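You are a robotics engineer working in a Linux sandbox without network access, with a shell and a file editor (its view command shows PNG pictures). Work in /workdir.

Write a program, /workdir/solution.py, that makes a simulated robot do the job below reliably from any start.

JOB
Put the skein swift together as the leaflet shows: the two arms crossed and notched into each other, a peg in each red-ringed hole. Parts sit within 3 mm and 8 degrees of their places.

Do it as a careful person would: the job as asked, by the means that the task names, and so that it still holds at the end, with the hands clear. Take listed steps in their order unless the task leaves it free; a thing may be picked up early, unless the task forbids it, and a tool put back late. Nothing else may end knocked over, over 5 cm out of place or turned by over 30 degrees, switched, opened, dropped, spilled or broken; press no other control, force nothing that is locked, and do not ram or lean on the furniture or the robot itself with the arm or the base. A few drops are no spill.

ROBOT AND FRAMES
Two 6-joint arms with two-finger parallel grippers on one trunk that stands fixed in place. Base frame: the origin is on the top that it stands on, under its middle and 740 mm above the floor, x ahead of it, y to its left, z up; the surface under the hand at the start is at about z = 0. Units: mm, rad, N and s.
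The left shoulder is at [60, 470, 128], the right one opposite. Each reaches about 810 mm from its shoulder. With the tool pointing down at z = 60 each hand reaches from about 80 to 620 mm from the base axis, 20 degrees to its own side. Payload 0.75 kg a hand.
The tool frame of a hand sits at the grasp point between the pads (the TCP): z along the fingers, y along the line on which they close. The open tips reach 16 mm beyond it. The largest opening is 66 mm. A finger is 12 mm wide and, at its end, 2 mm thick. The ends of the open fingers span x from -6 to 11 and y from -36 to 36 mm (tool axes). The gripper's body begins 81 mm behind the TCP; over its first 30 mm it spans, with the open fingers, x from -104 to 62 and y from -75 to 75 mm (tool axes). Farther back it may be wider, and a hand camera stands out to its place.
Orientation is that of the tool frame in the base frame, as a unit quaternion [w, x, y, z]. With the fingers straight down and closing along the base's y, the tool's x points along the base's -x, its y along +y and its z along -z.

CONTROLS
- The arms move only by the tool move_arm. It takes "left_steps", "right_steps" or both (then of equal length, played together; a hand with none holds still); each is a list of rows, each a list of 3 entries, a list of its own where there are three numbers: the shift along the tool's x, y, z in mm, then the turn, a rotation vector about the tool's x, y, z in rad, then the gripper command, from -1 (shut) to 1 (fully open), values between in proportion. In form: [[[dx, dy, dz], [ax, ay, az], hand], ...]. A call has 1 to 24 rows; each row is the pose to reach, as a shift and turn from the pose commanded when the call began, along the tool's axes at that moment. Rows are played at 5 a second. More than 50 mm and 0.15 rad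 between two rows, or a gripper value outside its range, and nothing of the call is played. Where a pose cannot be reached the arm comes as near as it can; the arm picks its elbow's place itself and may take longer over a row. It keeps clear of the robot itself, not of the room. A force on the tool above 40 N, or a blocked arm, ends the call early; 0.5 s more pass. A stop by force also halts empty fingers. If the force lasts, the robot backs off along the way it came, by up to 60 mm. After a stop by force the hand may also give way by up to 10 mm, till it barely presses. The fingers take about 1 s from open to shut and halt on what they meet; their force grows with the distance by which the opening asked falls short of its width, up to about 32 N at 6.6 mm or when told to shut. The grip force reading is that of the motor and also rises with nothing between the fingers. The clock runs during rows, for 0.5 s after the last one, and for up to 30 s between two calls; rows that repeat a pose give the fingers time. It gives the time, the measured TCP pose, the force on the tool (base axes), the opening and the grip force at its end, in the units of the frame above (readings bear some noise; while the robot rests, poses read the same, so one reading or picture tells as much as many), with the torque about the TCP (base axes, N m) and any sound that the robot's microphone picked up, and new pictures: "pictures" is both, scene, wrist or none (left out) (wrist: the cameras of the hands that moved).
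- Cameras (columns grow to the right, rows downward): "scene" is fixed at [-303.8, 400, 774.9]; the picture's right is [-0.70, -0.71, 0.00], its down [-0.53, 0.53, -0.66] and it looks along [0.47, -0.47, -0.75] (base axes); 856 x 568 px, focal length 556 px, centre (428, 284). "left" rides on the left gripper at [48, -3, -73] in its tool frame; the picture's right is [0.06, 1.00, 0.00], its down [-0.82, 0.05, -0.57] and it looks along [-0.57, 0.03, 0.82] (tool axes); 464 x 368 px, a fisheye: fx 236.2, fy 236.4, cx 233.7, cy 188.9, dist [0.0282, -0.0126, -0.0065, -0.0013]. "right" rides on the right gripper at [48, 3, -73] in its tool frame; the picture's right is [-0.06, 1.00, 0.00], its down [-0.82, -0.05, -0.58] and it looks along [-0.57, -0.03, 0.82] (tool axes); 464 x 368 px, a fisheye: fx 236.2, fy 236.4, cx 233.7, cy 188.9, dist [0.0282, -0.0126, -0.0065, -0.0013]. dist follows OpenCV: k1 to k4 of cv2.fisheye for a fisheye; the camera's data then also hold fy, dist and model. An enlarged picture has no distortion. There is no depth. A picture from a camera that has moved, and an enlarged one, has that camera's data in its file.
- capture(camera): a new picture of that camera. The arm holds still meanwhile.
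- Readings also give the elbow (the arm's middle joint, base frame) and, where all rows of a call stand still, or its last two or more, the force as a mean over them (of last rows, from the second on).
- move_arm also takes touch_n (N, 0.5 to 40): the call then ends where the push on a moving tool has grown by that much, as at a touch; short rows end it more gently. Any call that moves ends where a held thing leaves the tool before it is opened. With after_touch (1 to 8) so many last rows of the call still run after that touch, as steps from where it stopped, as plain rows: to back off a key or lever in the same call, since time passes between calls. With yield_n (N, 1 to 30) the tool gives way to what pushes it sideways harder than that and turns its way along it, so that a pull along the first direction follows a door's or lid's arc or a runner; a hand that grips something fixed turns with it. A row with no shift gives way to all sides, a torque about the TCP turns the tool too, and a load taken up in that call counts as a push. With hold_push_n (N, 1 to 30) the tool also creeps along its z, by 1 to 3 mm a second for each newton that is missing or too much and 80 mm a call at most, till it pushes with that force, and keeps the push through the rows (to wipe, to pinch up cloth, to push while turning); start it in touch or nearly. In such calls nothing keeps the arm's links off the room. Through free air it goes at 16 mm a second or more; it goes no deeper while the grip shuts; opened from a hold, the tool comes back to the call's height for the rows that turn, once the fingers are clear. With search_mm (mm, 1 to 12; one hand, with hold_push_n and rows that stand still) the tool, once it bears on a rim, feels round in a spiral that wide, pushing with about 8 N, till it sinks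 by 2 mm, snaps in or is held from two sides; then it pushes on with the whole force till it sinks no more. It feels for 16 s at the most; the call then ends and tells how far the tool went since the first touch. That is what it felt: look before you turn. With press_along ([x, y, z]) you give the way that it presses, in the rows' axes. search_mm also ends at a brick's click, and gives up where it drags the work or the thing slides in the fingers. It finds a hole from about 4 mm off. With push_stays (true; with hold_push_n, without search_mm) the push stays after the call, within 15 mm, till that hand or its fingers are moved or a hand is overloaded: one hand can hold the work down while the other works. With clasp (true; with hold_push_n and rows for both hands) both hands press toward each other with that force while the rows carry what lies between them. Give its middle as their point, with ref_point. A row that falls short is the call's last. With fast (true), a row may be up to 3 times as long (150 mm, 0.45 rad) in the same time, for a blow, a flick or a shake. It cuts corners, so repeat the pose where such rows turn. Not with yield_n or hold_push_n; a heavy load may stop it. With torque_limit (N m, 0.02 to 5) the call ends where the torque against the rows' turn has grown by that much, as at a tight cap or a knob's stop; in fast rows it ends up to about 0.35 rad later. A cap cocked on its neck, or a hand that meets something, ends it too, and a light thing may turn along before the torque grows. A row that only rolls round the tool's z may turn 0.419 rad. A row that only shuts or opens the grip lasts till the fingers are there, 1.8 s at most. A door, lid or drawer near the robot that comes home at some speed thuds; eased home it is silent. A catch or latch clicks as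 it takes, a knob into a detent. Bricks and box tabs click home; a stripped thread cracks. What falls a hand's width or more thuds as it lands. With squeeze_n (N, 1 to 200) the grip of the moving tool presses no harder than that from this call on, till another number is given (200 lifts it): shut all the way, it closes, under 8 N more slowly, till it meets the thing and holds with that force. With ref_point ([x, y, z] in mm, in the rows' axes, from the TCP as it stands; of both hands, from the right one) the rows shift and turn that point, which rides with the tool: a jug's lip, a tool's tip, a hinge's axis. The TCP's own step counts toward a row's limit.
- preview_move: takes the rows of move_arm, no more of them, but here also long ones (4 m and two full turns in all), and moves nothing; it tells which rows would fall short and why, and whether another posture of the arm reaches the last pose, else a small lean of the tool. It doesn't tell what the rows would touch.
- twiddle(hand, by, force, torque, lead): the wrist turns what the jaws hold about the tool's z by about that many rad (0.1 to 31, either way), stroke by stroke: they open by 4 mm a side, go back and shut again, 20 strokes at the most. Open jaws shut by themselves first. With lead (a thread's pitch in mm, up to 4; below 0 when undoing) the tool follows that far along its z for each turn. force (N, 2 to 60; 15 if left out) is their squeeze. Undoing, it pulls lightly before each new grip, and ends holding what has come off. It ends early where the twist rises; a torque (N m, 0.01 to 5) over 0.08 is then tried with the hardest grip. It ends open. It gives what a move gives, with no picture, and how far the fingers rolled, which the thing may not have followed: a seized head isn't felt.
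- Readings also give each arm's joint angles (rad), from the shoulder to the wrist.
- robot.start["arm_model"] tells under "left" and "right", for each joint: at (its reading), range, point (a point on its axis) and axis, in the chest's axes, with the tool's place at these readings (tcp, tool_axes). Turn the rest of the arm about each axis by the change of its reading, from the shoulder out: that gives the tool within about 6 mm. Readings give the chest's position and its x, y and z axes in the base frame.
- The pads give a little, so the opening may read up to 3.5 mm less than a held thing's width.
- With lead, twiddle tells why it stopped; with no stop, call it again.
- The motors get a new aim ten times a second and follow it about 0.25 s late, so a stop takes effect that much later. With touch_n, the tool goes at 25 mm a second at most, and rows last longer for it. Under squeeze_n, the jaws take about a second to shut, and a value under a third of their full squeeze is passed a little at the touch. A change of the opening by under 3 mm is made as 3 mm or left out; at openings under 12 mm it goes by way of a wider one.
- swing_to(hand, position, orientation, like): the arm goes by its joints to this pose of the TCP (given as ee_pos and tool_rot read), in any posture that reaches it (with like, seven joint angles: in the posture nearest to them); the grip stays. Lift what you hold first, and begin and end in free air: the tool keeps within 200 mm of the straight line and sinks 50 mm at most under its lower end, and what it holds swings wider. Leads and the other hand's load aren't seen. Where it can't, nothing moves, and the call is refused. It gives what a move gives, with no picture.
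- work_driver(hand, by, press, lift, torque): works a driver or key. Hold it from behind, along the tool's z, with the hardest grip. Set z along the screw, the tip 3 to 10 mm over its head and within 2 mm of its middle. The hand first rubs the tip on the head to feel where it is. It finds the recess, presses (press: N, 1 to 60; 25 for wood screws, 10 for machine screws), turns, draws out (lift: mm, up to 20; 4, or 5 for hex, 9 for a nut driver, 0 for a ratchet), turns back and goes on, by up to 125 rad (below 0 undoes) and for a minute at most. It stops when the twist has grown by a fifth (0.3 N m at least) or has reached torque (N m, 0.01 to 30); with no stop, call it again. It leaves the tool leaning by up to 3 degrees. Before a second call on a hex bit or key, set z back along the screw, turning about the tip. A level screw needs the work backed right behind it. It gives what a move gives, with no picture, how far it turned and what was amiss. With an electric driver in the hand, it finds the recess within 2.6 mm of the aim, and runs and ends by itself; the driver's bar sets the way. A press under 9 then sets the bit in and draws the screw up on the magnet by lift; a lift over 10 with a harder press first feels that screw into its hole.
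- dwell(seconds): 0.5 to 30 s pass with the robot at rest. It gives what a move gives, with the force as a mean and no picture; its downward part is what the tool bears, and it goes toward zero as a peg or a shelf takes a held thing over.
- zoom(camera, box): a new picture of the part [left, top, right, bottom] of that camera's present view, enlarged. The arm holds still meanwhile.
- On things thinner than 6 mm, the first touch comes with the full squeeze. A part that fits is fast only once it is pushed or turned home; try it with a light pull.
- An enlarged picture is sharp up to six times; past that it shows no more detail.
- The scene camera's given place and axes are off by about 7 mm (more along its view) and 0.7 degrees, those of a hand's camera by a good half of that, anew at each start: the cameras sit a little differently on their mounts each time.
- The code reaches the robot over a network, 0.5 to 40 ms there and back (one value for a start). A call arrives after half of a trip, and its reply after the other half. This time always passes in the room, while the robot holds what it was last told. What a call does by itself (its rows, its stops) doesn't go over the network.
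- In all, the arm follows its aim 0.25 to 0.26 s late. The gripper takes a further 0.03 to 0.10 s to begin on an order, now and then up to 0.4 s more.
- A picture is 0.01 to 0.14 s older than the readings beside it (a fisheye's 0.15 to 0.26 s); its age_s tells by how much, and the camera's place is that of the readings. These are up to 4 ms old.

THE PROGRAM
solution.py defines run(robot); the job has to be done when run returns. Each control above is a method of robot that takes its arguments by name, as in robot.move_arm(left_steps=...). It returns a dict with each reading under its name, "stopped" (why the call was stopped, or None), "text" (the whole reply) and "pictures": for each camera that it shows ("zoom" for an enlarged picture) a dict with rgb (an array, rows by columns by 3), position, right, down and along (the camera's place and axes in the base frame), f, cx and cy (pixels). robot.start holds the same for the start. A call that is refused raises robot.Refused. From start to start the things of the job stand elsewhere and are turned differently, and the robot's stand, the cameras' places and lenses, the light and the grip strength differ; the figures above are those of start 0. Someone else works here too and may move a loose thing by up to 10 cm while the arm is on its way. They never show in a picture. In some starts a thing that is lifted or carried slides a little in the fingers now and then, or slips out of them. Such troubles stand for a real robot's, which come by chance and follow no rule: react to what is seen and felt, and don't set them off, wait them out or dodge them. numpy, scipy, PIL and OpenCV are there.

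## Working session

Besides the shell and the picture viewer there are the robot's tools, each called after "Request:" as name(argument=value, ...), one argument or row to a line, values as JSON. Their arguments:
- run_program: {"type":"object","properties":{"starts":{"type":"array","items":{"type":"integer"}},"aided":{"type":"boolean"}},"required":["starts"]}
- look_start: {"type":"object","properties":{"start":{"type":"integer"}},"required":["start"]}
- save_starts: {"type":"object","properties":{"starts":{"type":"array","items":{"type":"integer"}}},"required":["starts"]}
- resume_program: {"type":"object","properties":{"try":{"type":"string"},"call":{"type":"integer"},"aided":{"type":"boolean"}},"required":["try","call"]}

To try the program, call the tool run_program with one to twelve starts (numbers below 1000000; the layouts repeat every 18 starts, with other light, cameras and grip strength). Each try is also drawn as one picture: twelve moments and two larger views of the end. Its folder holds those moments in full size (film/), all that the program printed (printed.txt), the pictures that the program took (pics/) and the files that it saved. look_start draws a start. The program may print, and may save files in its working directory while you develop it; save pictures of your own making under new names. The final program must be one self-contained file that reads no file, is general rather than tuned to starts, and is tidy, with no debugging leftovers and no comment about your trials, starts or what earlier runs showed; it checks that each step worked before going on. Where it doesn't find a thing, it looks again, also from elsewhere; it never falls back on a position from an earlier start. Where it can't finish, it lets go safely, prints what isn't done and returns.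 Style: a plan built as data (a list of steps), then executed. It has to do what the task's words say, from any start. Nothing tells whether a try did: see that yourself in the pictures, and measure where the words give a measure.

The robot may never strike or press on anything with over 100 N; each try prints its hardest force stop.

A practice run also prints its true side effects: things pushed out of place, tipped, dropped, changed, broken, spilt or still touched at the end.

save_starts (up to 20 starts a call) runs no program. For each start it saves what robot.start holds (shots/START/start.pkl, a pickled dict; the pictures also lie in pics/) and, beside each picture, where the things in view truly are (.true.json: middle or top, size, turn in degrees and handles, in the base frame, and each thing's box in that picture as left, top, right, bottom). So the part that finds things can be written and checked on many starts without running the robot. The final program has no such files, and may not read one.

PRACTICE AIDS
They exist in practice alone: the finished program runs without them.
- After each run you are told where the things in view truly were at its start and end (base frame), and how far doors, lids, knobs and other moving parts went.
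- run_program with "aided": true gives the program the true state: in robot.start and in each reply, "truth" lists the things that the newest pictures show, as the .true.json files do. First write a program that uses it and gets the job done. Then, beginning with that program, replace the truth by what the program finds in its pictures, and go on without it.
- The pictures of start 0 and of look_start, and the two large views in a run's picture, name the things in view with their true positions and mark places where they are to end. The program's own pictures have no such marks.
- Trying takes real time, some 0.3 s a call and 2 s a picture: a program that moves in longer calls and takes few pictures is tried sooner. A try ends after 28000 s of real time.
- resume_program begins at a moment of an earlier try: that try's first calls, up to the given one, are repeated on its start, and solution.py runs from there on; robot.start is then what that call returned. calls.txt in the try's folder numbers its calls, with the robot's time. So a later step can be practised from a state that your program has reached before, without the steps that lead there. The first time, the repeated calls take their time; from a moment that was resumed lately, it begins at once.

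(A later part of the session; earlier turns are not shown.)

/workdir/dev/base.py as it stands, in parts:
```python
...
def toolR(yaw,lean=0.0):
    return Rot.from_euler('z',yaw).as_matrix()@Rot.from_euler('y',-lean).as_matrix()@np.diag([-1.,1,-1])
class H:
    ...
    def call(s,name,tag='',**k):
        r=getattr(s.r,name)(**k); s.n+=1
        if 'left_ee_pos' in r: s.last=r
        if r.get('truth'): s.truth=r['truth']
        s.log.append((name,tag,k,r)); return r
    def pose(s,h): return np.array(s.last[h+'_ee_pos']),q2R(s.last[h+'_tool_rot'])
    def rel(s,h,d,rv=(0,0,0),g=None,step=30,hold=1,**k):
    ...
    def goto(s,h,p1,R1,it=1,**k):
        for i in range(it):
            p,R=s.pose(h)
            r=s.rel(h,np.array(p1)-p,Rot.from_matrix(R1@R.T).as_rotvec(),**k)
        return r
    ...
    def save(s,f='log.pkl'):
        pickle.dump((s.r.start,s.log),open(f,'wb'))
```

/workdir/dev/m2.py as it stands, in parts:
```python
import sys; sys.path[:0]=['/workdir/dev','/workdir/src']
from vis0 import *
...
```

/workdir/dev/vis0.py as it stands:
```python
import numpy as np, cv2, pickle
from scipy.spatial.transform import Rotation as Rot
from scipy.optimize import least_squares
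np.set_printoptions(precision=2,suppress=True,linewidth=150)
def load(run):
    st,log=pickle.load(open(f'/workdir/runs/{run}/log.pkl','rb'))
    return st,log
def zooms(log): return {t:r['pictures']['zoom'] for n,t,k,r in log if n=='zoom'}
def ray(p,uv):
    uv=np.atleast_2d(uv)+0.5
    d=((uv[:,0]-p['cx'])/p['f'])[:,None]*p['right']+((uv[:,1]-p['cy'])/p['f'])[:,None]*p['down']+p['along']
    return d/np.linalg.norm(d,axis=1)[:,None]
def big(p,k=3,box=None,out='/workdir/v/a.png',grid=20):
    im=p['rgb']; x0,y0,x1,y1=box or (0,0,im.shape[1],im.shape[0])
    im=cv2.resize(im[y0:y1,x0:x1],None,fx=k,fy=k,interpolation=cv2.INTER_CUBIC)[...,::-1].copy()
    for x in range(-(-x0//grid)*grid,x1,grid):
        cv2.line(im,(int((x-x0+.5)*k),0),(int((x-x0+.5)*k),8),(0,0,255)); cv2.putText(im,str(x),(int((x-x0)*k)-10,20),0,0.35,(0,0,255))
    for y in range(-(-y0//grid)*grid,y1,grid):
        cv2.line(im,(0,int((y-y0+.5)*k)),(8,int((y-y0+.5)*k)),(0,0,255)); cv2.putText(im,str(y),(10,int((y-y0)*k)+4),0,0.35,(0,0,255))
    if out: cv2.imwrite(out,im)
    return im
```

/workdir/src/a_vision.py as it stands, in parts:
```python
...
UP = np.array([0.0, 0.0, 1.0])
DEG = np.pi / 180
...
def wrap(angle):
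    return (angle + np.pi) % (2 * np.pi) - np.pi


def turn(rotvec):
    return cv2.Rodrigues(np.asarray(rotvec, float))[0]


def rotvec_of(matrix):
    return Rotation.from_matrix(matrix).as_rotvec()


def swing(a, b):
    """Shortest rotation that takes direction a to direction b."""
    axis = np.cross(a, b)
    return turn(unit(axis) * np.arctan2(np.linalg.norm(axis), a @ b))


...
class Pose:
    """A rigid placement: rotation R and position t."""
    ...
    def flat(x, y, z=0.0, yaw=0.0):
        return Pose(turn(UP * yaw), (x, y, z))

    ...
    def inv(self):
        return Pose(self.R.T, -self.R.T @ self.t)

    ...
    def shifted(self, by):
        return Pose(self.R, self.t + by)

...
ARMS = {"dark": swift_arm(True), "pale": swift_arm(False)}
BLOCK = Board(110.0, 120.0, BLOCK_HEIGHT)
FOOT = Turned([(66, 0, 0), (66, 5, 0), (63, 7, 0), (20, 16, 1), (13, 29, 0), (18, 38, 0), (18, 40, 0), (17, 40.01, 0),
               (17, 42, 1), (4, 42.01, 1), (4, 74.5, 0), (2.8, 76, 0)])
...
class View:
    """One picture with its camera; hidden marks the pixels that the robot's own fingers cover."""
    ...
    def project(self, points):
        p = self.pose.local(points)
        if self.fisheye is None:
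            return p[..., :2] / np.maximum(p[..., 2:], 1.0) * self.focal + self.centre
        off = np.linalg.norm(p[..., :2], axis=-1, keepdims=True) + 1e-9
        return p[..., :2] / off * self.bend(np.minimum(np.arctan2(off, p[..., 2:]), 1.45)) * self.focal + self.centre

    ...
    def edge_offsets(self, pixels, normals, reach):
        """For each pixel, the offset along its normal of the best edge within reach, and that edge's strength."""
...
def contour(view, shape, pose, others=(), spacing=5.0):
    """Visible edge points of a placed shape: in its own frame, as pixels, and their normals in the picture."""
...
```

View /workdir/v/a.png

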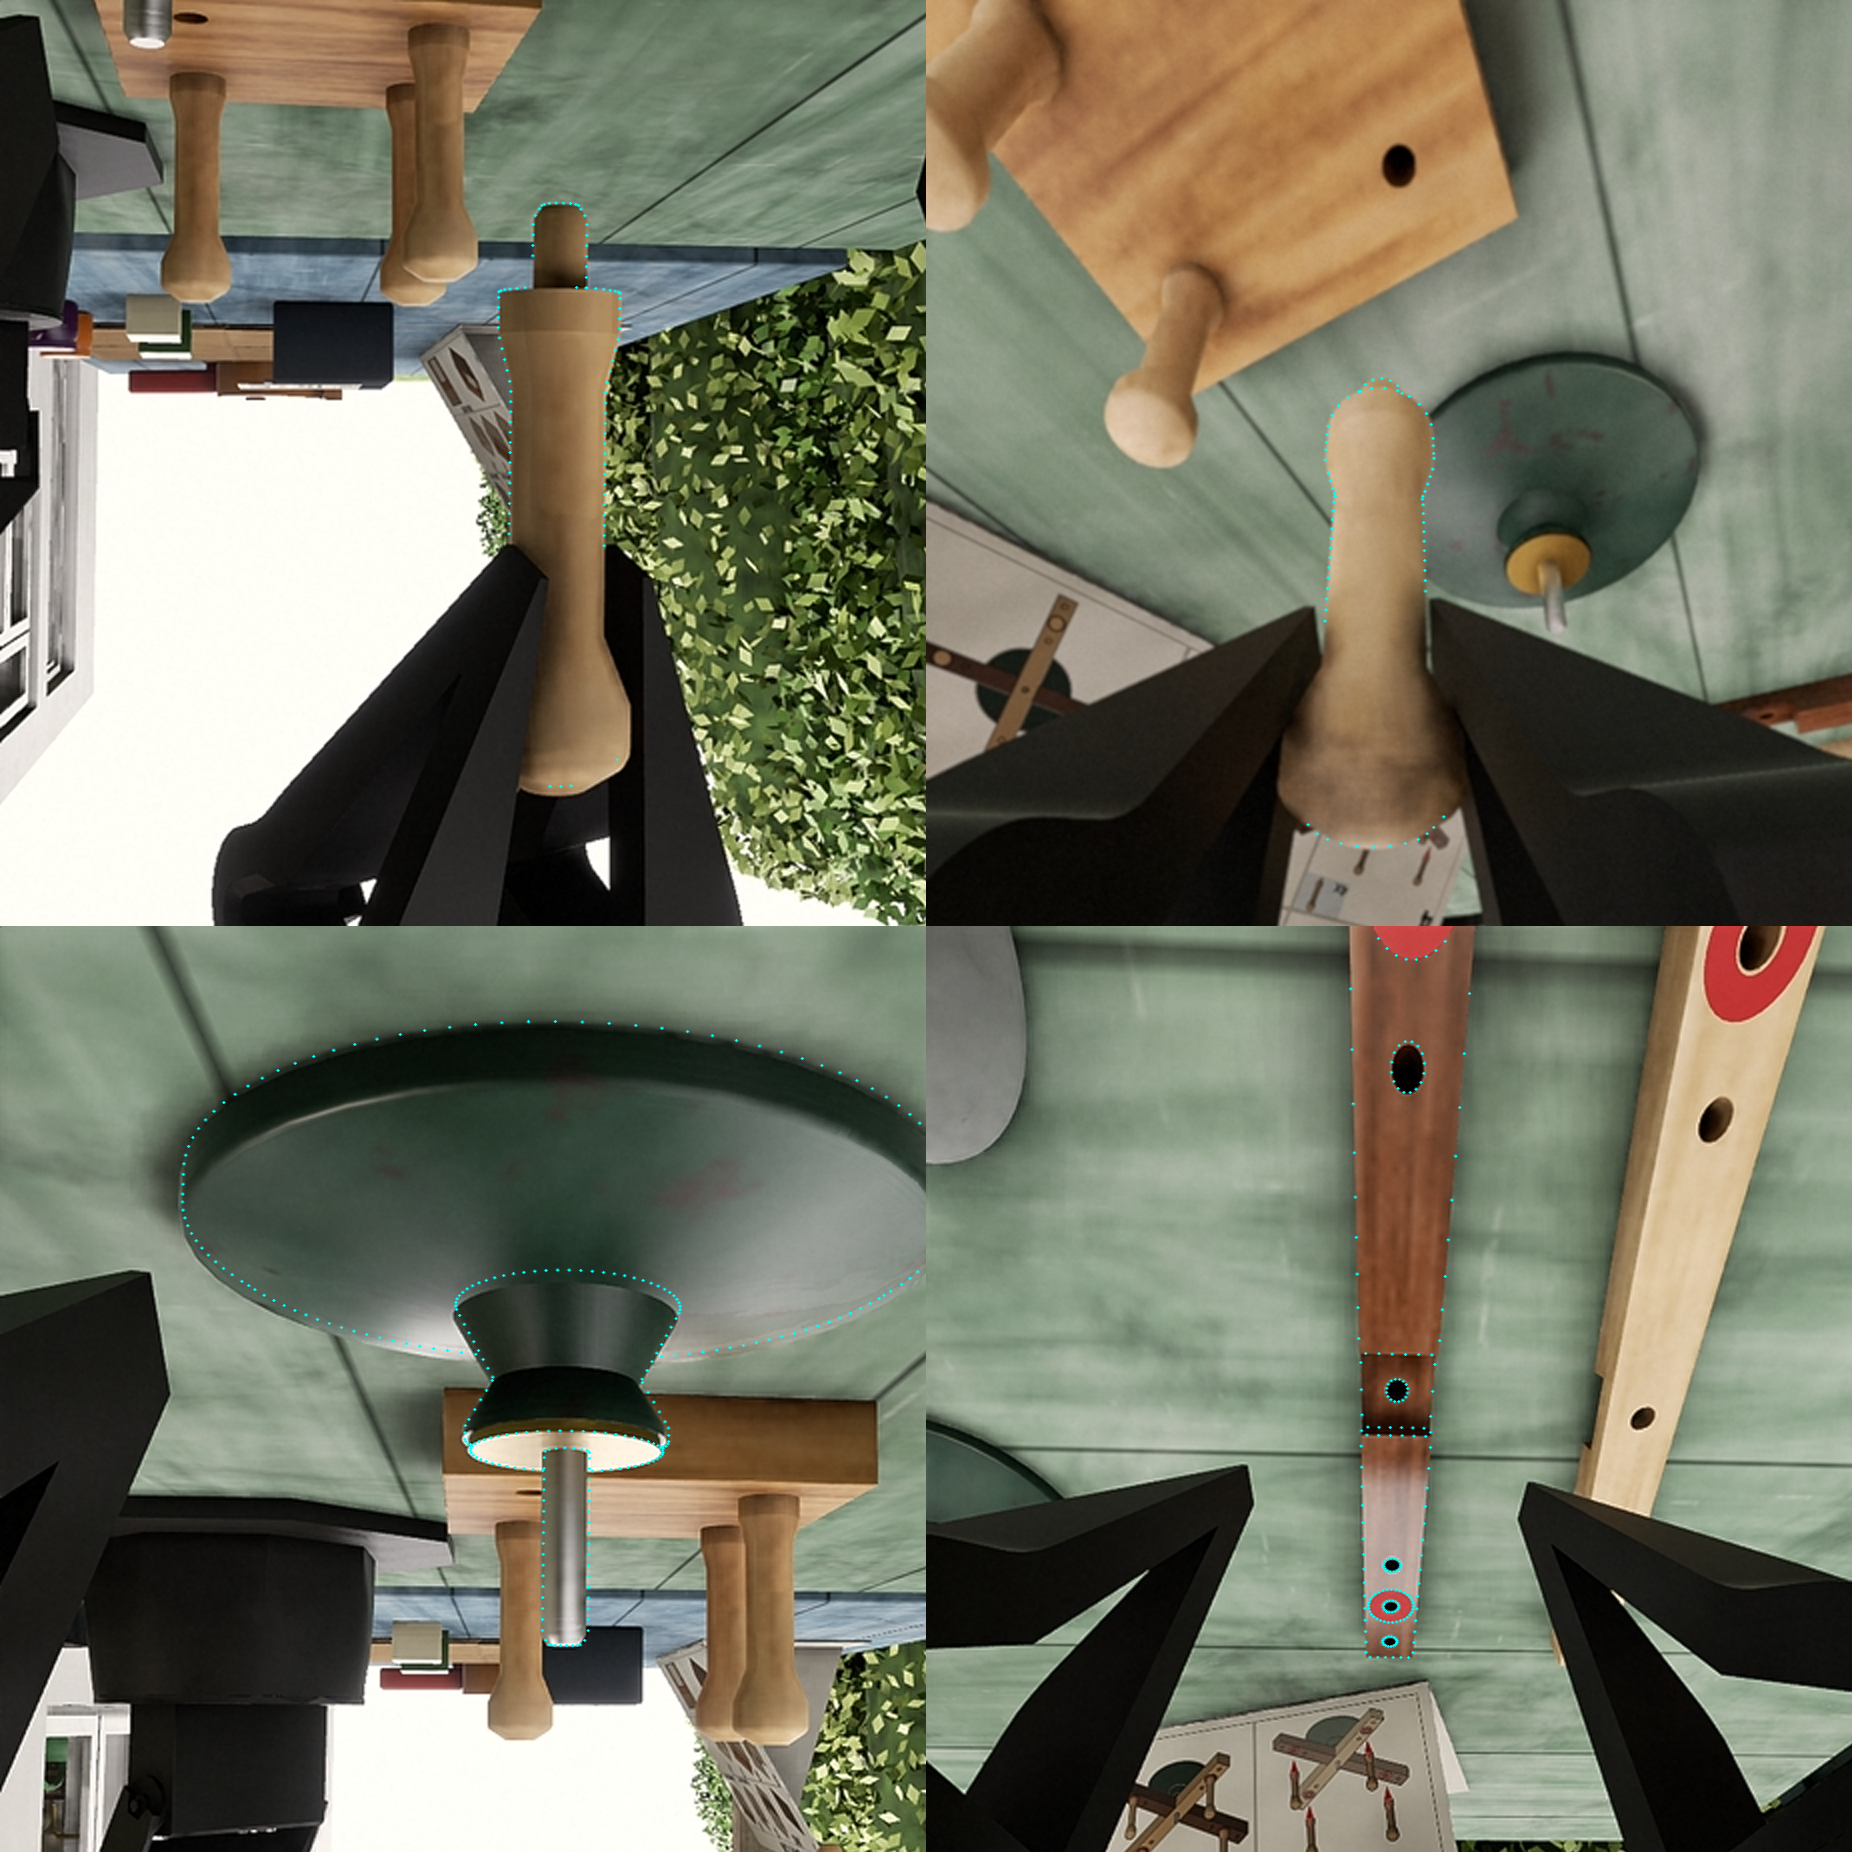

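```bash
cd /workdir; cat > dev/kin.py <<'E'
def Rz(a): c,s=np.cos(a),np.sin(a); return np.array([[c,-s,0],[s,c,0],[0,0,1.]])
def Ry(a): c,s=np.cos(a),np.sin(a); return np.array([[c,0,s],[0,1,0],[-s,0,c]])
L1,L2,L3,OFF=np.hypot(300,60),300.,199.8,np.arctan2(60,300)
SH={'left':np.array([60,470,128.]),'right':np.array([60,-470,128.])}
def fk(h,q):
    w=SH[h]+Rz(q[0])@(L1*Ry(q[1]+OFF)[:,2]+L2*Ry(q[1]+q[2])[:,2])
    R=Rz(q[0])@Ry(q[1]+q[2])@Rz(q[3])@Ry(q[4])@Rz(q[5])
    return w+L3*R[:,2],R
def ik(h,p,R):
    w=p-L3*R[:,2]-SH[h]; D=np.linalg.norm(w); a=np.arctan2(np.hypot(*w[:2]),w[2]); q0=np.arctan2(w[1],w[0])
    u=a-np.arccos((L1**2+D*D-L2**2)/(2*L1*D)); f=a+np.arccos((L2**2+D*D-L1**2)/(2*L2*D))
    M=(Rz(q0)@Ry(f)).T@R
    return np.array([q0,u-OFF,f-u+OFF,np.arctan2(M[1,2],M[0,2]),np.arccos(M[2,2]),np.arctan2(M[2,1],-M[2,0])])
def jread(h,r):
    q=np.array(r[h+'_joint angles'])[[0,1,3,4,5,6]]
    return q*np.array([-1,1,1,-1,1,-1]) if h=='left' else q
def az(h,p): return np.arctan2(p[1]-SH[h][1],p[0]-SH[h][0])
E
cat > dev/e3.py <<'E'
def run(robot):
    b=H(robot); h='right'
    b.goto('left',[250,300,220],toolR(0))
    st={'aim':b.pose(h)}
    def play(qs,**k):
        p0,R0=st['aim']; rows=[]
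        for q in qs:
            p,R=fk(h,q); rows.append([list(R0.T@(p-p0)),list(Rot.from_matrix(R0.T@R).as_rotvec()),1])
        st['aim']=(p,R); return b.call('move_arm',**{h+'_steps':rows},**k)
    t=np.array([220,-40,150.]); q1=ik(h,t,toolR(az(h,t),np.radians(25))); q0=ik(h,*b.pose(h))
    print(q0,jread(h,b.last))
    play([q0+(q1-q0)*(i+1)/20 for i in range(20)])
    D=[]
    for j in range(6):
        for k in list(range(0,9))+list(range(7,-9,-1))+list(range(-7,1)):
            q=q1.copy(); q[j]+=k*(0.003 if j<3 else 0.006); r=play([q])
            D.append((j,k,q,ik(h,*b.pose(h)),jread(h,r),r[h+'_ft_force'],r[h+'_ft_torque']))
    pickle.dump(D,open('D.pkl','wb'))
E
cat dev/base.py dev/kin.py dev/e3.py > solution.py
```

```text
(no output)
```

Request:
run_program(
  starts=[0],
)

```text
start 0: the program ran to its end; ended at 156 s after 200 calls; force stops 0; side effects: none; picture: runs/007_start0/film.png
truly, at the start (base frame, mm): swift foot middle [199.0, -78.0, 38.0], turned -97.0 degrees; dark arm middle [116.0, 156.0, 10.0], turned 0.0 degrees; pale arm middle [122.0, 259.0, 10.0], turned 9.0 degrees; swift peg middle [197.0, -217.0, 54.0], turned -93.0 degrees; swift peg middle [267.0, -220.0, 54.0], turned -93.0 degrees; swift peg middle [194.0, -277.0, 54.0], turned -93.0 degrees; swift peg middle [264.0, -280.0, 54.0], turned -93.0 degrees; swift leaflet middle [476.0, 14.0, 133.0], turned -72.0 degrees; peg block middle [230.0, -248.0, 12.0], turned -93.0 degrees
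truly, at the end (base frame, mm): swift foot middle [199.0, -78.0, 38.0], turned -97.0 degrees; dark arm middle [116.0, 156.0, 10.0], turned 0.0 degrees; pale arm middle [122.0, 259.0, 10.0], turned 9.0 degrees; swift peg middle [197.0, -217.0, 54.0], turned -93.0 degrees; swift peg middle [267.0, -220.0, 54.0], turned -93.0 degrees; swift peg middle [194.0, -277.0, 54.0], turned -93.0 degrees; swift peg middle [264.0, -280.0, 54.0], turned -93.0 degrees; peg block middle [230.0, -248.0, 12.0], turned -93.0 degrees; swift leaflet middle [476.0, 14.0, 133.0], turned -72.0 degrees
[ 0.47 -0.26  1.77 -0.    1.64  0.47] [ 0.47 -0.26  1.77  0.    1.64  0.46]
```

```bash
cd /workdir; python3 -c "import matplotlib; print(matplotlib.__version__)"; cat > dev/m3.py <<'E'
import pickle,numpy as np
np.set_printoptions(precision=1,suppress=True,linewidth=220)
D=pickle.load(open('/workdir/runs/007_start0/D.pkl','rb'))
for j in range(6):
    d=[x for x in D if x[0]==j]; q1=d[0][2]
    print('joint',j,'cmd ',np.array([(x[2]-q1)[j]*1000 for x in d]).astype(int))
    print('   got',np.array([(x[3]-q1)[j]*1000 for x in d]))
    print('   others range',np.ptp(np.array([(x[3]-q1)*1000 for x in d]),axis=0))
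E
python3 dev/m3.py
```

```text
joint 0 cmd  [  0   2   6   8  12  14  18  20  24  20  18  14  12   8   6   2   0  -2  -6  -8 -12 -14 -18 -20 -24 -20 -18 -14 -12  -8  -6  -2   0]
   got [ -0.2   2.9   4.3   9.2  13.3  13.9  15.4  17.2  22.3  23.2  19.9  18.2  15.8  12.6   7.7   6.2   5.2   0.5  -2.   -6.1  -9.1 -12.7 -17.1 -18.4 -20.8 -20.6 -18.3 -16.1 -11.2 -11.3 -10.   -5.1  -4.4]
   others range [44.   7.3  6.7  9.9 11.4 10.8]
joint 1 cmd  [  0   3   6   9  11  15  18  21  23  21  18  15  11   9   6   3   0  -3  -6  -9 -11 -15 -18 -21 -23 -21 -18 -15 -11  -9  -6  -3   0]
   got [ 1.8  1.4  1.8  5.8  7.   9.7 15.3 16.6 19.8 19.6 20.7 20.3 20.4 20.7 20.7 20.4 20.3 20.1 12.8 12.8 10.4  2.6  2.6  3.5 -4.6 -5.5 -5.1 -4.9 -4.5 -4.6 -4.6 -3.  -0.6]
   others range [ 8.5 26.2  3.  11.7 10.4 14. ]
joint 2 cmd  [  0   2   6   8  12  14  18  20  24  20  18  14  12   8   6   2   0  -2  -6  -8 -12 -14 -18 -20 -24 -20 -18 -14 -12  -8  -6  -2   0]
   got [  4.1   4.1   4.6   5.8   7.1  14.5  16.4  16.4  17.8  16.9  18.3  18.3  17.6  16.8  17.2  13.6   5.2   2.8  -1.6  -8.6 -11.   -9.7  -9.  -15.4 -18.8 -19.4 -17.9 -19.4 -18.  -13.3 -11.3 -11.   -1.9]
   others range [ 4.   5.9 37.8 10.8 12.9 16.2]
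joint 3 cmd  [  0   6  12  18  24  30  36  42  48  42  36  30  24  18  12   6   0  -6 -12 -18 -24 -30 -36 -42 -48 -42 -36 -30 -24 -18 -12  -6   0]
   got [-17.4 -16.   -3.5  -3.6   7.5  20.5  19.9  29.6  28.1  28.1  23.2  23.3  14.4  12.8   7.8   2.  -10.7 -19.  -17.9 -25.  -31.3 -41.7 -48.2 -48.2 -55.2 -55.5 -43.  -43.1 -35.3 -35.  -20.  -20.  -12.1]
   others range [ 1.2  2.1  2.8 85.1  5.3 13.5]
joint 4 cmd  [  0   6  12  18  24  30  36  42  48  42  36  30  24  18  12   6   0  -6 -12 -18 -24 -30 -36 -42 -48 -42 -36 -30 -24 -18 -12  -6   0]
   got [  7.1   7.6   6.8  19.9  19.9  32.3  32.5  37.7  41.2  44.5  44.   40.7  34.2  32.1  14.5  14.5   8.8   1.1  -1.6 -10.2 -10.4 -20.6 -23.2 -31.  -32.4 -36.6 -41.4 -25.7 -18.5 -14.8 -15.3  -9.4   7.1]
   others range [ 2.9  2.3 10.1 11.7 85.9 14. ]
joint 5 cmd  [  0   6  12  18  24  30  36  42  48  42  36  30  24  18  12   6   0  -6 -12 -18 -24 -30 -36 -42 -48 -42 -36 -30 -24 -18 -12  -6   0]
   got [ -2.   12.7  12.4  12.4  20.   38.6  33.4  49.5  49.5  49.5  39.8  31.4  25.4  23.2  22.5  13.3   9.9   9.9  -8.7 -12.6 -12.7 -23.4 -28.4 -29.9 -35.7 -36.1 -36.  -35.8 -35.8 -17.7  -9.1  -7.2   3.2]
   others range [ 3.8  1.9  4.8 11.1  8.4 85.6]Traceback (most recent call last):
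  File "<string>", line 1, in <module>
    import matplotlib; print(matplotlib.__version__)
    ^^^^^^^^^^^^^^^^^
ModuleNotFoundError: No module named 'matplotlib'
```

```bash
cd /workdir; cat > dev/m3.py <<'E'
import pickle,numpy as np
np.set_printoptions(precision=1,suppress=True,linewidth=220)
D=pickle.load(open('/workdir/runs/007_start0/D.pkl','rb'))
for j in (0,1,4):
    d=[x for x in D if x[0]==j]; q1=d[0][2]
    print('joint',j,'cmd ',np.array([(x[2]-q1)[j]*1000 for x in d]).astype(int))
    for i in range(6): print('   q',i,np.round(np.array([(x[4]-q1)[i]*1000 for x in d])).astype(int))
    print('   Fz',np.array([x[5][2] for x in d]))
E
python3 dev/m3.py
```

```text
joint 0 cmd  [  0   2   6   8  12  14  18  20  24  20  18  14  12   8   6   2   0  -2  -6  -8 -12 -14 -18 -20 -24 -20 -18 -14 -12  -8  -6  -2   0]
   q 0 [ -2   3   3   8  12  12  15  17  22  22  19  17  15  12   8   7   5   0  -2  -5  -9 -14 -18 -19 -21 -21 -18 -18 -12 -12 -11  -5  -5]
   q 1 [-2 -2 -1  1  1  1  1  1  3  3  3  3  3  3  3  3  3  3  3  3  3  3  3  3  3  3  3  3  3  3  3  3  3]
   q 2 [-3 -3 -3 -3 -2 -3 -2 -2 -2 -2 -2 -3 -3 -3 -3 -3 -3 -2 -2  2  2  2  2  2  2  2  2  2  2  2  2  2  2]
   q 3 [-12 -12 -12 -14 -16  -9  -9  -9 -10 -12 -10 -10 -12 -12 -12 -10 -12 -12 -12 -12 -12 -12 -12 -10 -10 -12 -12 -12 -12 -10 -10 -10  -9]
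   q 4 [ 6  6  6  6  6  6  6  6 10  8  8  6  6  6 10 10  6  6  4  3  3  3  3  8  8  8  8  8  8  8  8  8  8]
   q 5 [ 7  9  5  5 10  0  2  5  7  7  2  5  7  2  2  5  5  2  5  3  7  5  0  0  2  7  7  3 10  3  3  7  2]
   Fz [ 3.6  3.4  1.6  1.3  1.3  0.5  0.3 -0.3 -1.3  1.8  2.5  3.4  1.4  1.7 -1.   2.   2.7  3.8  2.8  2.5  2.5  1.4  1.5 -0.2  0.   1.9  1.9  0.6  1.6  0.1  0.3  1.7  0.6]
joint 1 cmd  [  0   3   6   9  11  15  18  21  23  21  18  15  11   9   6   3   0  -3  -6  -9 -11 -15 -18 -21 -23 -21 -18 -15 -11  -9  -6  -3   0]
   q 0 [-5 -5 -4 -2 -2 -2  0  0  0  0  0  0  0  0  0  0  0  0  0  0  0  0  0  1  1  3  3  3  1  1  1  1  1]
   q 1 [ 3  3  3  8 10 11 17 18 22 22 22 22 22 22 22 22 22 22 15 15 11  4  4  4 -2 -2 -2 -2 -2 -2 -2 -1  1]
   q 2 [2 2 2 2 2 2 2 2 2 2 2 2 2 2 2 2 2 2 2 2 2 2 2 2 2 2 2 2 2 2 2 2 2]
   q 3 [ -9  -9  -9 -14 -14 -12 -16 -16 -14 -14 -14 -14 -17  -7  -7  -7  -9  -9  -9  -9 -10 -12 -12 -12 -16 -16 -12 -12 -12 -12 -12 -12  -9]
   q 4 [ 8  6  4  4  4  4  3  3  3  3  6 10 11 11 11  8  8 10  6  6  8  4  4  8  8  6  6  6  4  6  6  3  6]
   q 5 [ 2  2  2  5  5  5  9 10 10 10 10 10 12 -2 -2  3  5  5  5  5  5  7  7  7 10 10 10  9  5  5  5  5  3]
   Fz [ 1.   2.8  2.   0.3  2.3  3.6 -0.5  1.4  2.3 -0.5 -0.3 -2.1 -0.8 -0.8 -3.9 -2.6 -1.5 -3.5 -2.  -4.2 -3.6 -0.5 -3.2 -5.3 -1.5 -0.4 -1.8  0.7 -0.7 -1.5  1.8  0.6 -0.5]
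joint 4 cmd  [  0   6  12  18  24  30  36  42  48  42  36  30  24  18  12   6   0  -6 -12 -18 -24 -30 -36 -42 -48 -42 -36 -30 -24 -18 -12  -6   0]
   q 0 [ 0  0  0  0  0  0  0  0  0  0  0  0  0  0  0  0  0  0  0  0  0  0  0  0  0  0  0  0  0  0  0 -2 -2]
   q 1 [6 6 6 6 6 6 6 6 6 6 6 6 6 6 6 6 6 6 6 6 6 6 6 6 6 6 6 6 6 6 6 6 6]
   q 2 [-3 -3 -2 -2 -2 -2  0  0  0  0  0  0  0  0  0  0  0  0  0  0  0  0  0  0  0  0  4  4  4  4  4  4  4]
   q 3 [-14 -14 -10 -10 -10 -10 -10 -14 -10 -10 -12 -14 -12 -12 -12 -12 -14 -10 -12  -7 -12  -9 -12  -7  -7  -9  -9 -10 -10 -10 -10  -5  -7]
   q 4 [  8   8   8  20  20  34  34  39  43  44  44  41  36  34  16  16  11   4   1  -8  -8 -18 -22 -29 -32 -36 -39 -27 -17 -13 -13  -6   8]
   q 5 [ 3  3  2  2  2  2  2  2  0  0  7  9  7  7  7  7  7  5  5  3  3  3  3  0  0  0  0  0  3  3  2 -2 -2]
   Fz [ 1.6  2.   2.   0.5  2.   1.4  1.5  1.2  1.2 -0.3 -0.7  0.3 -0.3 -0.3  2.4  0.2  0.   0.9  1.7  0.9 -0.9  0.2 -1.5 -0.3 -1.7  2.   2.7 -2.5 -2.8 -0.9  0.9 -0.9 -2.5]
```

```bash
cd /workdir; cat > dev/e4.py <<'E'
def run(robot):
    b=H(robot); rng=np.random.default_rng(1)
    mount={}
    for h in ('left','right'):
        c=robot.start['pictures'][h]; p,R=b.pose(h)
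        mount[h]=(R.T@(c['position']-p),R.T@np.array([c['right'],c['down'],c['along']]).T)
    def zoom(h,P,size,tag):
        p,R=b.pose(h); C=p+R@mount[h][0]; A=R@mount[h][1]
        x,y,z=(np.array(P)-C)@A; r=np.hypot(x,y); th=np.arctan2(r,z); u,v=233.7+236*th*x/r,188.9+236*th*y/r; w=np.arctan(size/2/np.linalg.norm([x,y,z]))*236
        try: b.call('zoom',tag,camera=h,box=[int(max(0,u-w)),int(max(0,v-w)),int(min(464,u+w)),int(min(368,v+w))])
        except Exception as e: print(tag,e)
    T={t['name']:t for t in b.truth}; foot=np.array(T['swift foot']['centre']); blk=np.array(T['peg block']['centre'])
    b.goto('left',[200,300,200],toolR(0))
    h='right'; b.call('zoom','open_right',camera='right',box=[110,100,356,290]); b.call('zoom','open_left',camera='left',box=[110,100,356,290])
    a=az(h,foot); u=np.array([np.cos(a),np.sin(a),0])
    for i,(back,z,lean,dy) in enumerate([(60,170,10,0),(50,130,25,0),(70,110,40,0),(40,125,10,.5),(0,125,0,-.5),(40,125,25,0)]):
        t=np.r_[foot[:2],z]-back*u; 
        if i==0: b.goto(h,t+[0,0,40],toolR(a+dy,np.radians(lean)))
        b.goto(h,t,toolR(a+dy,np.radians(lean))); zoom(h,foot-[0,0,15],180,f'foot{i}'); zoom(h,foot+[0,0,15],70,f'footz{i}')
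    for i in range(14):
        b.rel(h,rng.normal(size=3)*[4,4,5]*(1 if i<10 else 3)); zoom(h,foot-[0,0,15],180,f'walk{i}')
    a=az(h,blk); u=np.array([np.cos(a),np.sin(a),0])
    for i,(back,z,lean,dy) in enumerate([(40,190,10,0),(50,140,25,0),(80,135,45,0)]):
        t=np.r_[blk[:2],z]-back*u
        b.goto(h,t+[0,0,30],toolR(a+dy,np.radians(lean))); b.goto(h,t,toolR(a+dy,np.radians(lean))); zoom(h,blk+[0,0,30],190,f'blk{i}')
    for g in (0.3,0,-0.4,-1):
        b.rel(h,[0,0,0],g=g); b.call('zoom',f'grip{g}',camera=h,box=[110,100,356,290]); print(g,b.last['right_width'])
    b.goto(h,[300,-400,220],toolR(0))
    h='left'
    for n in ('dark','pale'):
        c=np.array(T[n+' arm']['centre']); yaw=np.radians(T[n+' arm']['yaw']); u=np.array([np.cos(yaw),np.sin(yaw),0])
        for i,(s,z,lean,dy) in enumerate([(0,130,0,0),(0,60,0,-0.6),(100,60,20,-0.7)]):
            b.goto(h,c+s*u+[0,0,z],toolR(yaw+dy,np.radians(lean))); zoom(h,c+s*u,450,f'{n}{i}'); zoom(h,c+s*u*1.15+[0,0,10],110,f'{n}z{i}')
    b.save()
E
cat dev/base.py dev/kin.py dev/e4.py > solution.py
```

```text
(no output)
```

Request:
run_program(
  starts=[0,7,11],
  aided=true,
)

```text
start 0: the program ran to its end; ended at 58 s after 86 calls; force stops 0; side effects: none; picture: runs/008_start0/film.png
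truly, at the start (base frame, mm): swift foot middle [199.0, -78.0, 38.0], turned -97.0 degrees; dark arm middle [116.0, 156.0, 10.0], turned 0.0 degrees; pale arm middle [122.0, 259.0, 10.0], turned 9.0 degrees; swift peg middle [197.0, -217.0, 54.0], turned -93.0 degrees; swift peg middle [267.0, -220.0, 54.0], turned -93.0 degrees; swift peg middle [194.0, -277.0, 54.0], turned -93.0 degrees; swift peg middle [264.0, -280.0, 54.0], turned -93.0 degrees; swift leaflet middle [476.0, 14.0, 133.0], turned -72.0 degrees; peg block middle [230.0, -248.0, 12.0], turned -93.0 degrees
truly, at the end (base frame, mm): swift foot middle [199.0, -78.0, 38.0], turned -97.0 degrees; dark arm middle [116.0, 156.0, 10.0], turned 0.0 degrees; pale arm middle [122.0, 259.0, 10.0], turned 9.0 degrees; swift peg middle [197.0, -217.0, 54.0], turned -93.0 degrees; swift peg middle [267.0, -220.0, 54.0], turned -93.0 degrees; swift peg middle [194.0, -277.0, 54.0], turned -93.0 degrees; swift peg middle [264.0, -280.0, 54.0], turned -93.0 degrees; peg block middle [230.0, -248.0, 12.0], turned -93.0 degrees; swift leaflet middle [476.0, 14.0, 133.0], turned -72.0 degrees
0.3 43.0
0 33.0
-0.4 19.9
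-1 0.0

start 7: the program ran to its end; ended at 56 s after 86 calls; force stops 0; side effects: none; picture: runs/008_start7/film.png
truly, at the start (base frame, mm): swift foot middle [166.0, 1.0, 38.0], turned -76.0 degrees; dark arm middle [250.0, 260.0, 10.0], turned -6.0 degrees; pale arm middle [256.0, 345.0, 10.0], turned -3.0 degrees; swift peg middle [175.0, -174.0, 54.0], turned -68.0 degrees; swift peg middle [240.0, -147.0, 54.0], turned -68.0 degrees; swift peg middle [198.0, -229.0, 54.0], turned -68.0 degrees; swift peg middle [262.0, -202.0, 54.0], turned -68.0 degrees; swift leaflet middle [461.0, -48.0, 133.0], turned -80.0 degrees; peg block middle [219.0, -188.0, 12.0], turned -68.0 degrees
truly, at the end (base frame, mm): swift foot middle [166.0, 1.0, 38.0], turned -76.0 degrees; dark arm middle [250.0, 260.0, 10.0], turned -6.0 degrees; pale arm middle [256.0, 345.0, 10.0], turned -3.0 degrees; swift peg middle [175.0, -174.0, 54.0], turned -68.0 degrees; swift peg middle [240.0, -147.0, 54.0], turned -68.0 degrees; swift peg middle [198.0, -229.0, 54.0], turned -68.0 degrees; swift peg middle [262.0, -202.0, 54.0], turned -68.0 degrees; peg block middle [219.0, -188.0, 12.0], turned -68.0 degrees; swift leaflet middle [461.0, -48.0, 133.0], turned -80.0 degrees
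0.3 42.9
0 33.1
-0.4 20.0
-1 0.0

start 11: the program ran to its end; ended at 55 s after 86 calls; force stops 0; side effects: none; picture: runs/008_start11/film.png
truly, at the start (base frame, mm): swift foot middle [188.0, -63.0, 38.0], turned -56.0 degrees; dark arm middle [107.0, 163.0, 10.0], turned 1.0 degrees; pale arm middle [115.0, 306.0, 10.0], turned -10.0 degrees; swift peg middle [165.0, -230.0, 54.0], turned -77.0 degrees; swift peg middle [233.0, -214.0, 54.0], turned -77.0 degrees; swift peg middle [179.0, -289.0, 54.0], turned -77.0 degrees; swift peg middle [247.0, -273.0, 54.0], turned -77.0 degrees; swift leaflet middle [477.0, -64.0, 133.0], turned -95.0 degrees; peg block middle [206.0, -251.0, 12.0], turned -77.0 degrees
truly, at the end (base frame, mm): swift foot middle [188.0, -63.0, 38.0], turned -56.0 degrees; dark arm middle [107.0, 163.0, 10.0], turned 1.0 degrees; pale arm middle [115.0, 306.0, 10.0], turned -10.0 degrees; swift peg middle [165.0, -230.0, 54.0], turned -77.0 degrees; swift peg middle [233.0, -214.0, 54.0], turned -77.0 degrees; swift peg middle [179.0, -289.0, 54.0], turned -77.0 degrees; swift peg middle [247.0, -273.0, 54.0], turned -77.0 degrees; peg block middle [206.0, -251.0, 12.0], turned -77.0 degrees; swift leaflet middle [477.0, -64.0, 133.0], turned -95.0 degrees
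0.3 42.9
0 33.0
-0.4 20.1
-1 0.0
```

```bash
cd /workdir; cat >> src/a_vision.py <<'E'


class Fit:
    """A fitted pose; support is the share of the visible outline that lies on an edge, spread the position's error."""

    def __init__(self, pose, support=0.0, spread=np.inf, count=0):
        self.pose, self.support, self.spread, self.count = pose, support, spread, count


def refine(views, shape, pose, reaches=(10, 6, 3, 2), others=(), tilt=4 * DEG, shift=30.0):
    """Pull the outline of a shape onto the edges in the pictures; tilt and shift say how far the first guess may be off."""
    start = pose
    firmness = np.array([1 / tilt, 1 / tilt, 1 / 0.5, 1 / shift, 1 / shift, 1 / shift])
    probes = np.diag([1e-4] * 3 + [1e-2] * 3)

    def moved(base, x):
        return Pose(turn(x[:3]) @ base.R, base.t + x[3:])

    for reach in np.repeat(reaches, 2):
        marks = []
        for view in views:
            points, pixels, normals = contour(view, shape, pose, others)
            if len(points):
                offsets, strength = view.edge_offsets(pixels, normals, reach)
                marks.append((view, points, pixels + normals * offsets[:, None], normals, strength))
        if sum(len(mark[1]) for mark in marks) < 12:
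            return Fit(start)

        def misses(p):
            return np.concatenate([((v.project(p(pts)) - aim) * n).sum(1) for v, pts, aim, n, _ in marks])

        strength = np.concatenate([mark[4] for mark in marks])
        trust = strength ** 2 / (strength ** 2 + 2.5 ** 2)
        miss = misses(pose)
        slope = np.array([(misses(moved(pose, probe)) - miss) / probe.sum() for probe in probes]).T
        drift = np.r_[rotvec_of(pose.R @ start.R.T), pose.t - start.t]
        x = np.zeros(6)
        for scale in (reach, reach / 2, reach / 4, reach / 5, reach / 5):
            weight = trust / (1 + ((miss + slope @ x) / scale) ** 2) / (3 * scale) ** 2
            normal = slope.T @ (slope * weight[:, None]) + np.diag(firmness ** 2)
            x = -np.linalg.solve(normal, slope.T @ (weight * miss) + firmness ** 2 * drift)
        pose = moved(pose, x)
    on_edge = (np.abs(miss + slope @ x) < 1.0) & (strength > 1.5)
    return Fit(pose, on_edge.mean(), np.sqrt(np.trace(np.linalg.inv(normal)[3:, 3:])), len(miss))


def edge_map(view, width):
    """For eight directions, how well an edge of that direction is met within width pixels."""
    gx, gy = view.slopes
    xx, xy, yy = (gx * gx).sum(2), (gx * gy).sum(2), (gy * gy).sum(2)
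    maps = []
    for a in np.arange(8) * np.pi / 8:
        power = np.maximum(xx * np.cos(a) ** 2 + xy * np.sin(2 * a) + yy * np.sin(a) ** 2, 0)
        merit = power / (power + 3.0 ** 2) * (power / (xx + yy + 1e-6)) ** 3
        merit = cv2.dilate(merit.astype(np.float32), np.ones((2 * width + 1,) * 2, np.uint8))
        maps.append(np.where(view.hidden > 0, 0.3, cv2.GaussianBlur(merit, (0, 0), width / 2)))
    return np.pad(np.array(maps), ((0, 0), (1, 1), (1, 1)), constant_values=0.3)


def slide(view, shape, pose, slack, turns=(0.0,), others=(), keep=3):
    """The best places for a shape when it is slid up to slack mm over the table and turned by each of turns."""
    scale = view.focal[0] / np.linalg.norm(pose.t - view.eye)
    step = max(slack / 14, 1.5 / scale)
    maps = edge_map(view, int(np.clip(round(0.6 * step * scale), 1, 8)))
    ticks = np.arange(-slack, slack + step / 2, step)
    shifts = np.array([(x, y, 0) for x in ticks for y in ticks if np.hypot(x, y) <= slack * 1.05])
    found = []
    for angle in turns:
        turned = pose.turned(turn(UP * angle), pose.t)
        points, _, normals = contour(view, shape, turned, others, spacing=8.0)
        if len(points) < 12:
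            continue
        pick = np.linspace(0, len(points) - 1, min(len(points), 220)).astype(int)
        lane = np.round(np.arctan2(normals[pick, 1], normals[pick, 0]) * 8 / np.pi).astype(int) % 8
        at = np.clip(np.round(view.project(turned(points[pick]) + shifts[:, None])), -1, view.size).astype(int) + 1
        merit = maps[lane, at[..., 1], at[..., 0]].mean(1)
        found += [(merit[i], turned.shifted(shifts[i])) for i in np.argsort(-merit)[:40]]
    best = []
    for _, place in sorted(found, key=lambda item: -item[0]):
        if len(best) < keep and all(np.linalg.norm(place.t - other.t) > 2.5 * step for other in best):
            best.append(place)
    return best


def match(views, shape, pose, slack, turns=(0.0,), others=(), tilt=4 * DEG):
    """Find a shape near a guessed pose: slide it over the first picture, then refine in all of them."""
    fits = [refine(views[:1], shape, place, (8, 5, 3), others, tilt) for place in slide(views[0], shape, pose, slack, turns, others)]
    if not fits:
        return Fit(pose)
    best = max(fits, key=lambda fit: fit.support).pose
    return refine(views, shape, best, (5, 3, 2), others, tilt)
E
cat > dev/tools.py <<'E'
import sys,time; sys.path[:0]=['/workdir/dev','/workdir/src']
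from vis0 import load,zooms,big,least_squares,pickle
from a_vision import *
np.set_printoptions(precision=2,suppress=True,linewidth=170)
def draw(view,items,k=1,label=None):
    im=cv2.resize(view.rgb,None,fx=k,fy=k,interpolation=cv2.INTER_CUBIC)[...,::-1].copy()
    h=cv2.resize(view.hidden,None,fx=k,fy=k,interpolation=cv2.INTER_NEAREST)
    cv2.drawContours(im,cv2.findContours(h,cv2.RETR_LIST,cv2.CHAIN_APPROX_SIMPLE)[0],-1,(255,0,255))
    for shape,pose in items:
        _,px,_=contour(view,shape,pose)
        for u,v in px: cv2.circle(im,(int(((u+.5)*k-.5)*16),int(((v+.5)*k-.5)*16)),10,(255,255,0),-1,cv2.LINE_AA,4)
    if label: cv2.putText(im,label,(4,14),0,0.5,(0,255,255),1)
    return im
def sheet(ims,cols=4,out='/workdir/v/a.png'):
    w=max(i.shape[1] for i in ims); h=max(i.shape[0] for i in ims)
    W=np.zeros((h*((len(ims)+cols-1)//cols),w*min(cols,len(ims)),3),np.uint8)
    for k,i in enumerate(ims): W[k//cols*h:k//cols*h+i.shape[0],k%cols*w:k%cols*w+i.shape[1]]=i
    cv2.imwrite(out,W)
def darkmask(v,th=20):
    m=(cv2.GaussianBlur(v.lab[...,0],(0,0),1)<th)&(np.hypot(v.lab[...,1],v.lab[...,2])<6); m=cv2.morphologyEx(m.astype(np.uint8),cv2.MORPH_OPEN,np.ones((7,7),np.uint8))
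    v.hidden=cv2.dilate(m,np.ones((9,9),np.uint8))
E
cat > dev/m4.py <<'E'
from tools import *
out=[]; FITS={}
for s in (0,7,11):
    st,log=load(f'008_start{s}'); Z={k:View(v) for k,v in zooms(log).items()}
    T={t['name']:t for t in st['truth']}
    def P(n): t=T[n]; return Pose.flat(*t['centre'][:2],0,t['yaw']*DEG)
    def go(tags,shape,n,turns=(0,)):
        vs=[Z[t] for t in tags]; t0=time.time()
        f=match(vs,shape,P(n),40,turns); 
        e=np.degrees(rotvec_of(swing(UP,f.pose.axis)))[:2]
        print(s,tags[0],'off',f.pose.t-P(n).t,'tilt',e,'yaw %.1f'%np.degrees(wrap(f.pose.yaw-P(n).yaw)),'sup %.2f spr %.2f n %d  %.1fs'%(f.support,f.spread,f.count,time.time()-t0))
        FITS[s,tuple(tags)]=(n,f.pose)
        if s==7: out.append(draw(vs[0],[(shape,f.pose)]))
    for i in range(6): go([f'foot{i}',f'footz{i}'],FOOT,'swift foot')
    for n in ('dark','pale'):
        for i in range(3): go([f'{n}{i}',f'{n}z{i}'],ARMS[n],n+' arm',np.array([-4,0,4])*DEG)
    for i in range(3): go([f'blk{i}'],BLOCK,'peg block',np.array([-4,0,4])*DEG)
sheet(out); pickle.dump(FITS,open('/workdir/dev/fits.pkl','wb'))
E
cd dev; python3 m4.py
```

```text
0 foot0 off [-1.9  -6.47  2.49] tilt [0.6  1.23] yaw -0.2 sup 0.73 spr 0.22 n 670  0.3s
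0 foot1 off [-0.69 -7.36  1.85] tilt [0.96 1.59] yaw -0.1 sup 0.67 spr 0.16 n 617  0.3s
0 foot2 off [ 0.58 -7.8   0.08] tilt [1.39 1.69] yaw -0.2 sup 0.71 spr 0.16 n 581  0.4s
0 foot3 off [ 1.87 -4.77  3.29] tilt [0.67 1.11] yaw 0.3 sup 0.70 spr 0.19 n 655  0.3s
0 foot4 off [-4.57 -5.49  4.4 ] tilt [-0.04  0.68] yaw -0.1 sup 0.77 spr 0.15 n 653  0.2s
0 foot5 off [-1.45 -7.15  1.95] tilt [0.96 1.66] yaw 0.2 sup 0.66 spr 0.18 n 610  0.3s
0 dark0 off [-12.61   1.09  -0.38] tilt [-0.44  2.64] yaw 2.3 sup 0.93 spr 0.30 n 397  0.3s
0 dark1 off [-8.7   4.15 -0.54] tilt [-0.77  2.34] yaw 2.7 sup 0.82 spr 0.18 n 526  0.3s
0 dark2 off [-4.5  -0.17  1.64] tilt [-0.55  2.52] yaw 2.9 sup 0.73 spr 0.26 n 496  0.2s
0 pale0 off [-14.6   -0.4   -1.56] tilt [1.1  3.15] yaw 2.6 sup 0.95 spr 0.90 n 319  0.2s
0 pale1 off [-9.49  1.95 -1.36] tilt [-0.5   2.31] yaw 2.8 sup 0.86 spr 0.16 n 485  0.3s
0 pale2 off [-4.65 -3.2  -0.88] tilt [-1.43  1.86] yaw 3.1 sup 0.80 spr 0.44 n 488  0.2s
0 blk0 off [-5.78 -4.34  2.06] tilt [5.5  0.88] yaw -2.9 sup 0.82 spr 0.41 n 170  0.2s
0 blk1 off [-5.19 -6.08  1.15] tilt [0.94 1.8 ] yaw -2.7 sup 0.89 spr 0.35 n 181  0.1s
0 blk2 off [-5.47 -5.9  -1.09] tilt [1.5  2.52] yaw -2.2 sup 0.84 spr 0.37 n 177  0.2s
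7 foot0 off [ 0.06 -4.89 -4.67] tilt [-0.28 -0.45] yaw -0.2 sup 0.80 spr 0.24 n 650  0.3s
7 foot1 off [ 2.27 -3.9  -4.3 ] tilt [-0.12 -1.13] yaw -0.3 sup 0.76 spr 0.17 n 602  0.3s
7 foot2 off [ 4.1  -2.59 -5.28] tilt [ 0.1  -1.88] yaw -0.3 sup 0.74 spr 0.18 n 560  0.2s
7 foot3 off [ 0.39 -3.62 -3.44] tilt [ 0.14 -0.24] yaw -0.1 sup 0.76 spr 0.19 n 637  0.3s
7 foot4 off [ 1.39 -4.82 -2.62] tilt [-0.66 -0.37] yaw -0.1 sup 0.79 spr 0.17 n 638  0.2s
7 foot5 off [ 2.56 -3.97 -4.06] tilt [-0.16 -1.1 ] yaw -0.3 sup 0.74 spr 0.17 n 600  0.3s
7 dark0 off [-9.31 -6.06  0.45] tilt [-1.93  2.65] yaw 5.4 sup 0.92 spr 0.31 n 414  0.2s
7 dark1 off [-8.31 -3.53  1.05] tilt [-1.96  2.33] yaw 6.2 sup 0.75 spr 0.16 n 526  0.2s
7 dark2 off [ -4.86 -12.48   5.8 ] tilt [-3.05  3.02] yaw 5.9 sup 0.75 spr 0.23 n 517  0.2s
7 pale0 off [-8.25 -9.2   0.86] tilt [0.09 2.18] yaw 5.7 sup 0.97 spr 0.76 n 317  0.2s
7 pale1 off [-5.44 -7.   -0.04] tilt [-2.85  1.78] yaw 6.3 sup 0.90 spr 0.15 n 474  0.2s
7 pale2 off [ -0.46 -16.73   3.66] tilt [-4.43  1.75] yaw 6.4 sup 0.77 spr 0.42 n 515  0.2s
7 blk0 off [-1.02 -5.9  -4.05] tilt [-1.02  0.2 ] yaw 2.7 sup 0.91 spr 0.33 n 186  0.1s
7 blk1 off [ 0.3  -4.23 -7.61] tilt [3.7  2.03] yaw 2.5 sup 0.70 spr 0.42 n 174  0.1s
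7 blk2 off [ 2.78 -4.17 -6.78] tilt [-1.33 -0.89] yaw 1.3 sup 0.87 spr 0.36 n 172  0.1s
11 foot0 off [ 5.76  4.35 -1.67] tilt [ 1.7  -0.82] yaw -0.1 sup 0.71 spr 0.23 n 677  0.2s
11 foot1 off [ 4.8   4.1  -0.41] tilt [ 1.95 -0.94] yaw -0.1 sup 0.68 spr 0.19 n 636  0.2s
11 foot2 off [4.46 4.38 1.08] tilt [ 2.29 -0.92] yaw 0.0 sup 0.70 spr 0.19 n 598  0.2s
11 foot3 off [ 5.44  5.42 -1.72] tilt [ 1.64 -0.76] yaw -0.1 sup 0.73 spr 0.20 n 655  0.3s
11 foot4 off [ 4.67  1.14 -2.63] tilt [ 1.17 -1.25] yaw -0.1 sup 0.76 spr 0.17 n 619  0.2s
11 foot5 off [4.35 3.81 0.01] tilt [ 1.84 -0.83] yaw -0.1 sup 0.70 spr 0.18 n 633  0.2s
11 dark0 off [11.33  7.09 -0.12] tilt [ 1.21 -0.2 ] yaw -0.3 sup 0.94 spr 0.28 n 416  0.2s
11 dark1 off [ 9.34  2.03 -0.42] tilt [-0.12 -0.2 ] yaw -0.5 sup 0.79 spr 0.22 n 501  0.2s
11 dark2 off [9.13 2.74 0.81] tilt [1.23 0.19] yaw -0.3 sup 0.77 spr 0.26 n 540  0.2s
11 pale0 off [9.2  7.26 0.2 ] tilt [0.3 0.3] yaw 0.0 sup 0.99 spr 0.74 n 337  0.2s
11 pale1 off [ 7.63  1.86 -0.5 ] tilt [0.82 0.3 ] yaw -0.2 sup 0.82 spr 0.21 n 425  0.3s
11 pale2 off [ 4.64 -0.27  0.5 ] tilt [0.43 0.75] yaw -0.2 sup 0.80 spr 0.44 n 513  0.2s
11 blk0 off [ 8.07  1.85 -3.68] tilt [ 2.83 -0.48] yaw -0.1 sup 0.84 spr 0.40 n 183  0.2s
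11 blk1 off [ 4.82  1.95 -3.07] tilt [ 0.82 -0.53] yaw 0.4 sup 0.92 spr 0.36 n 177  0.2s
11 blk2 off [ 7.1   2.27 -0.41] tilt [ 0.76 -1.02] yaw 0.5 sup 0.86 spr 0.38 n 180  0.2s
```

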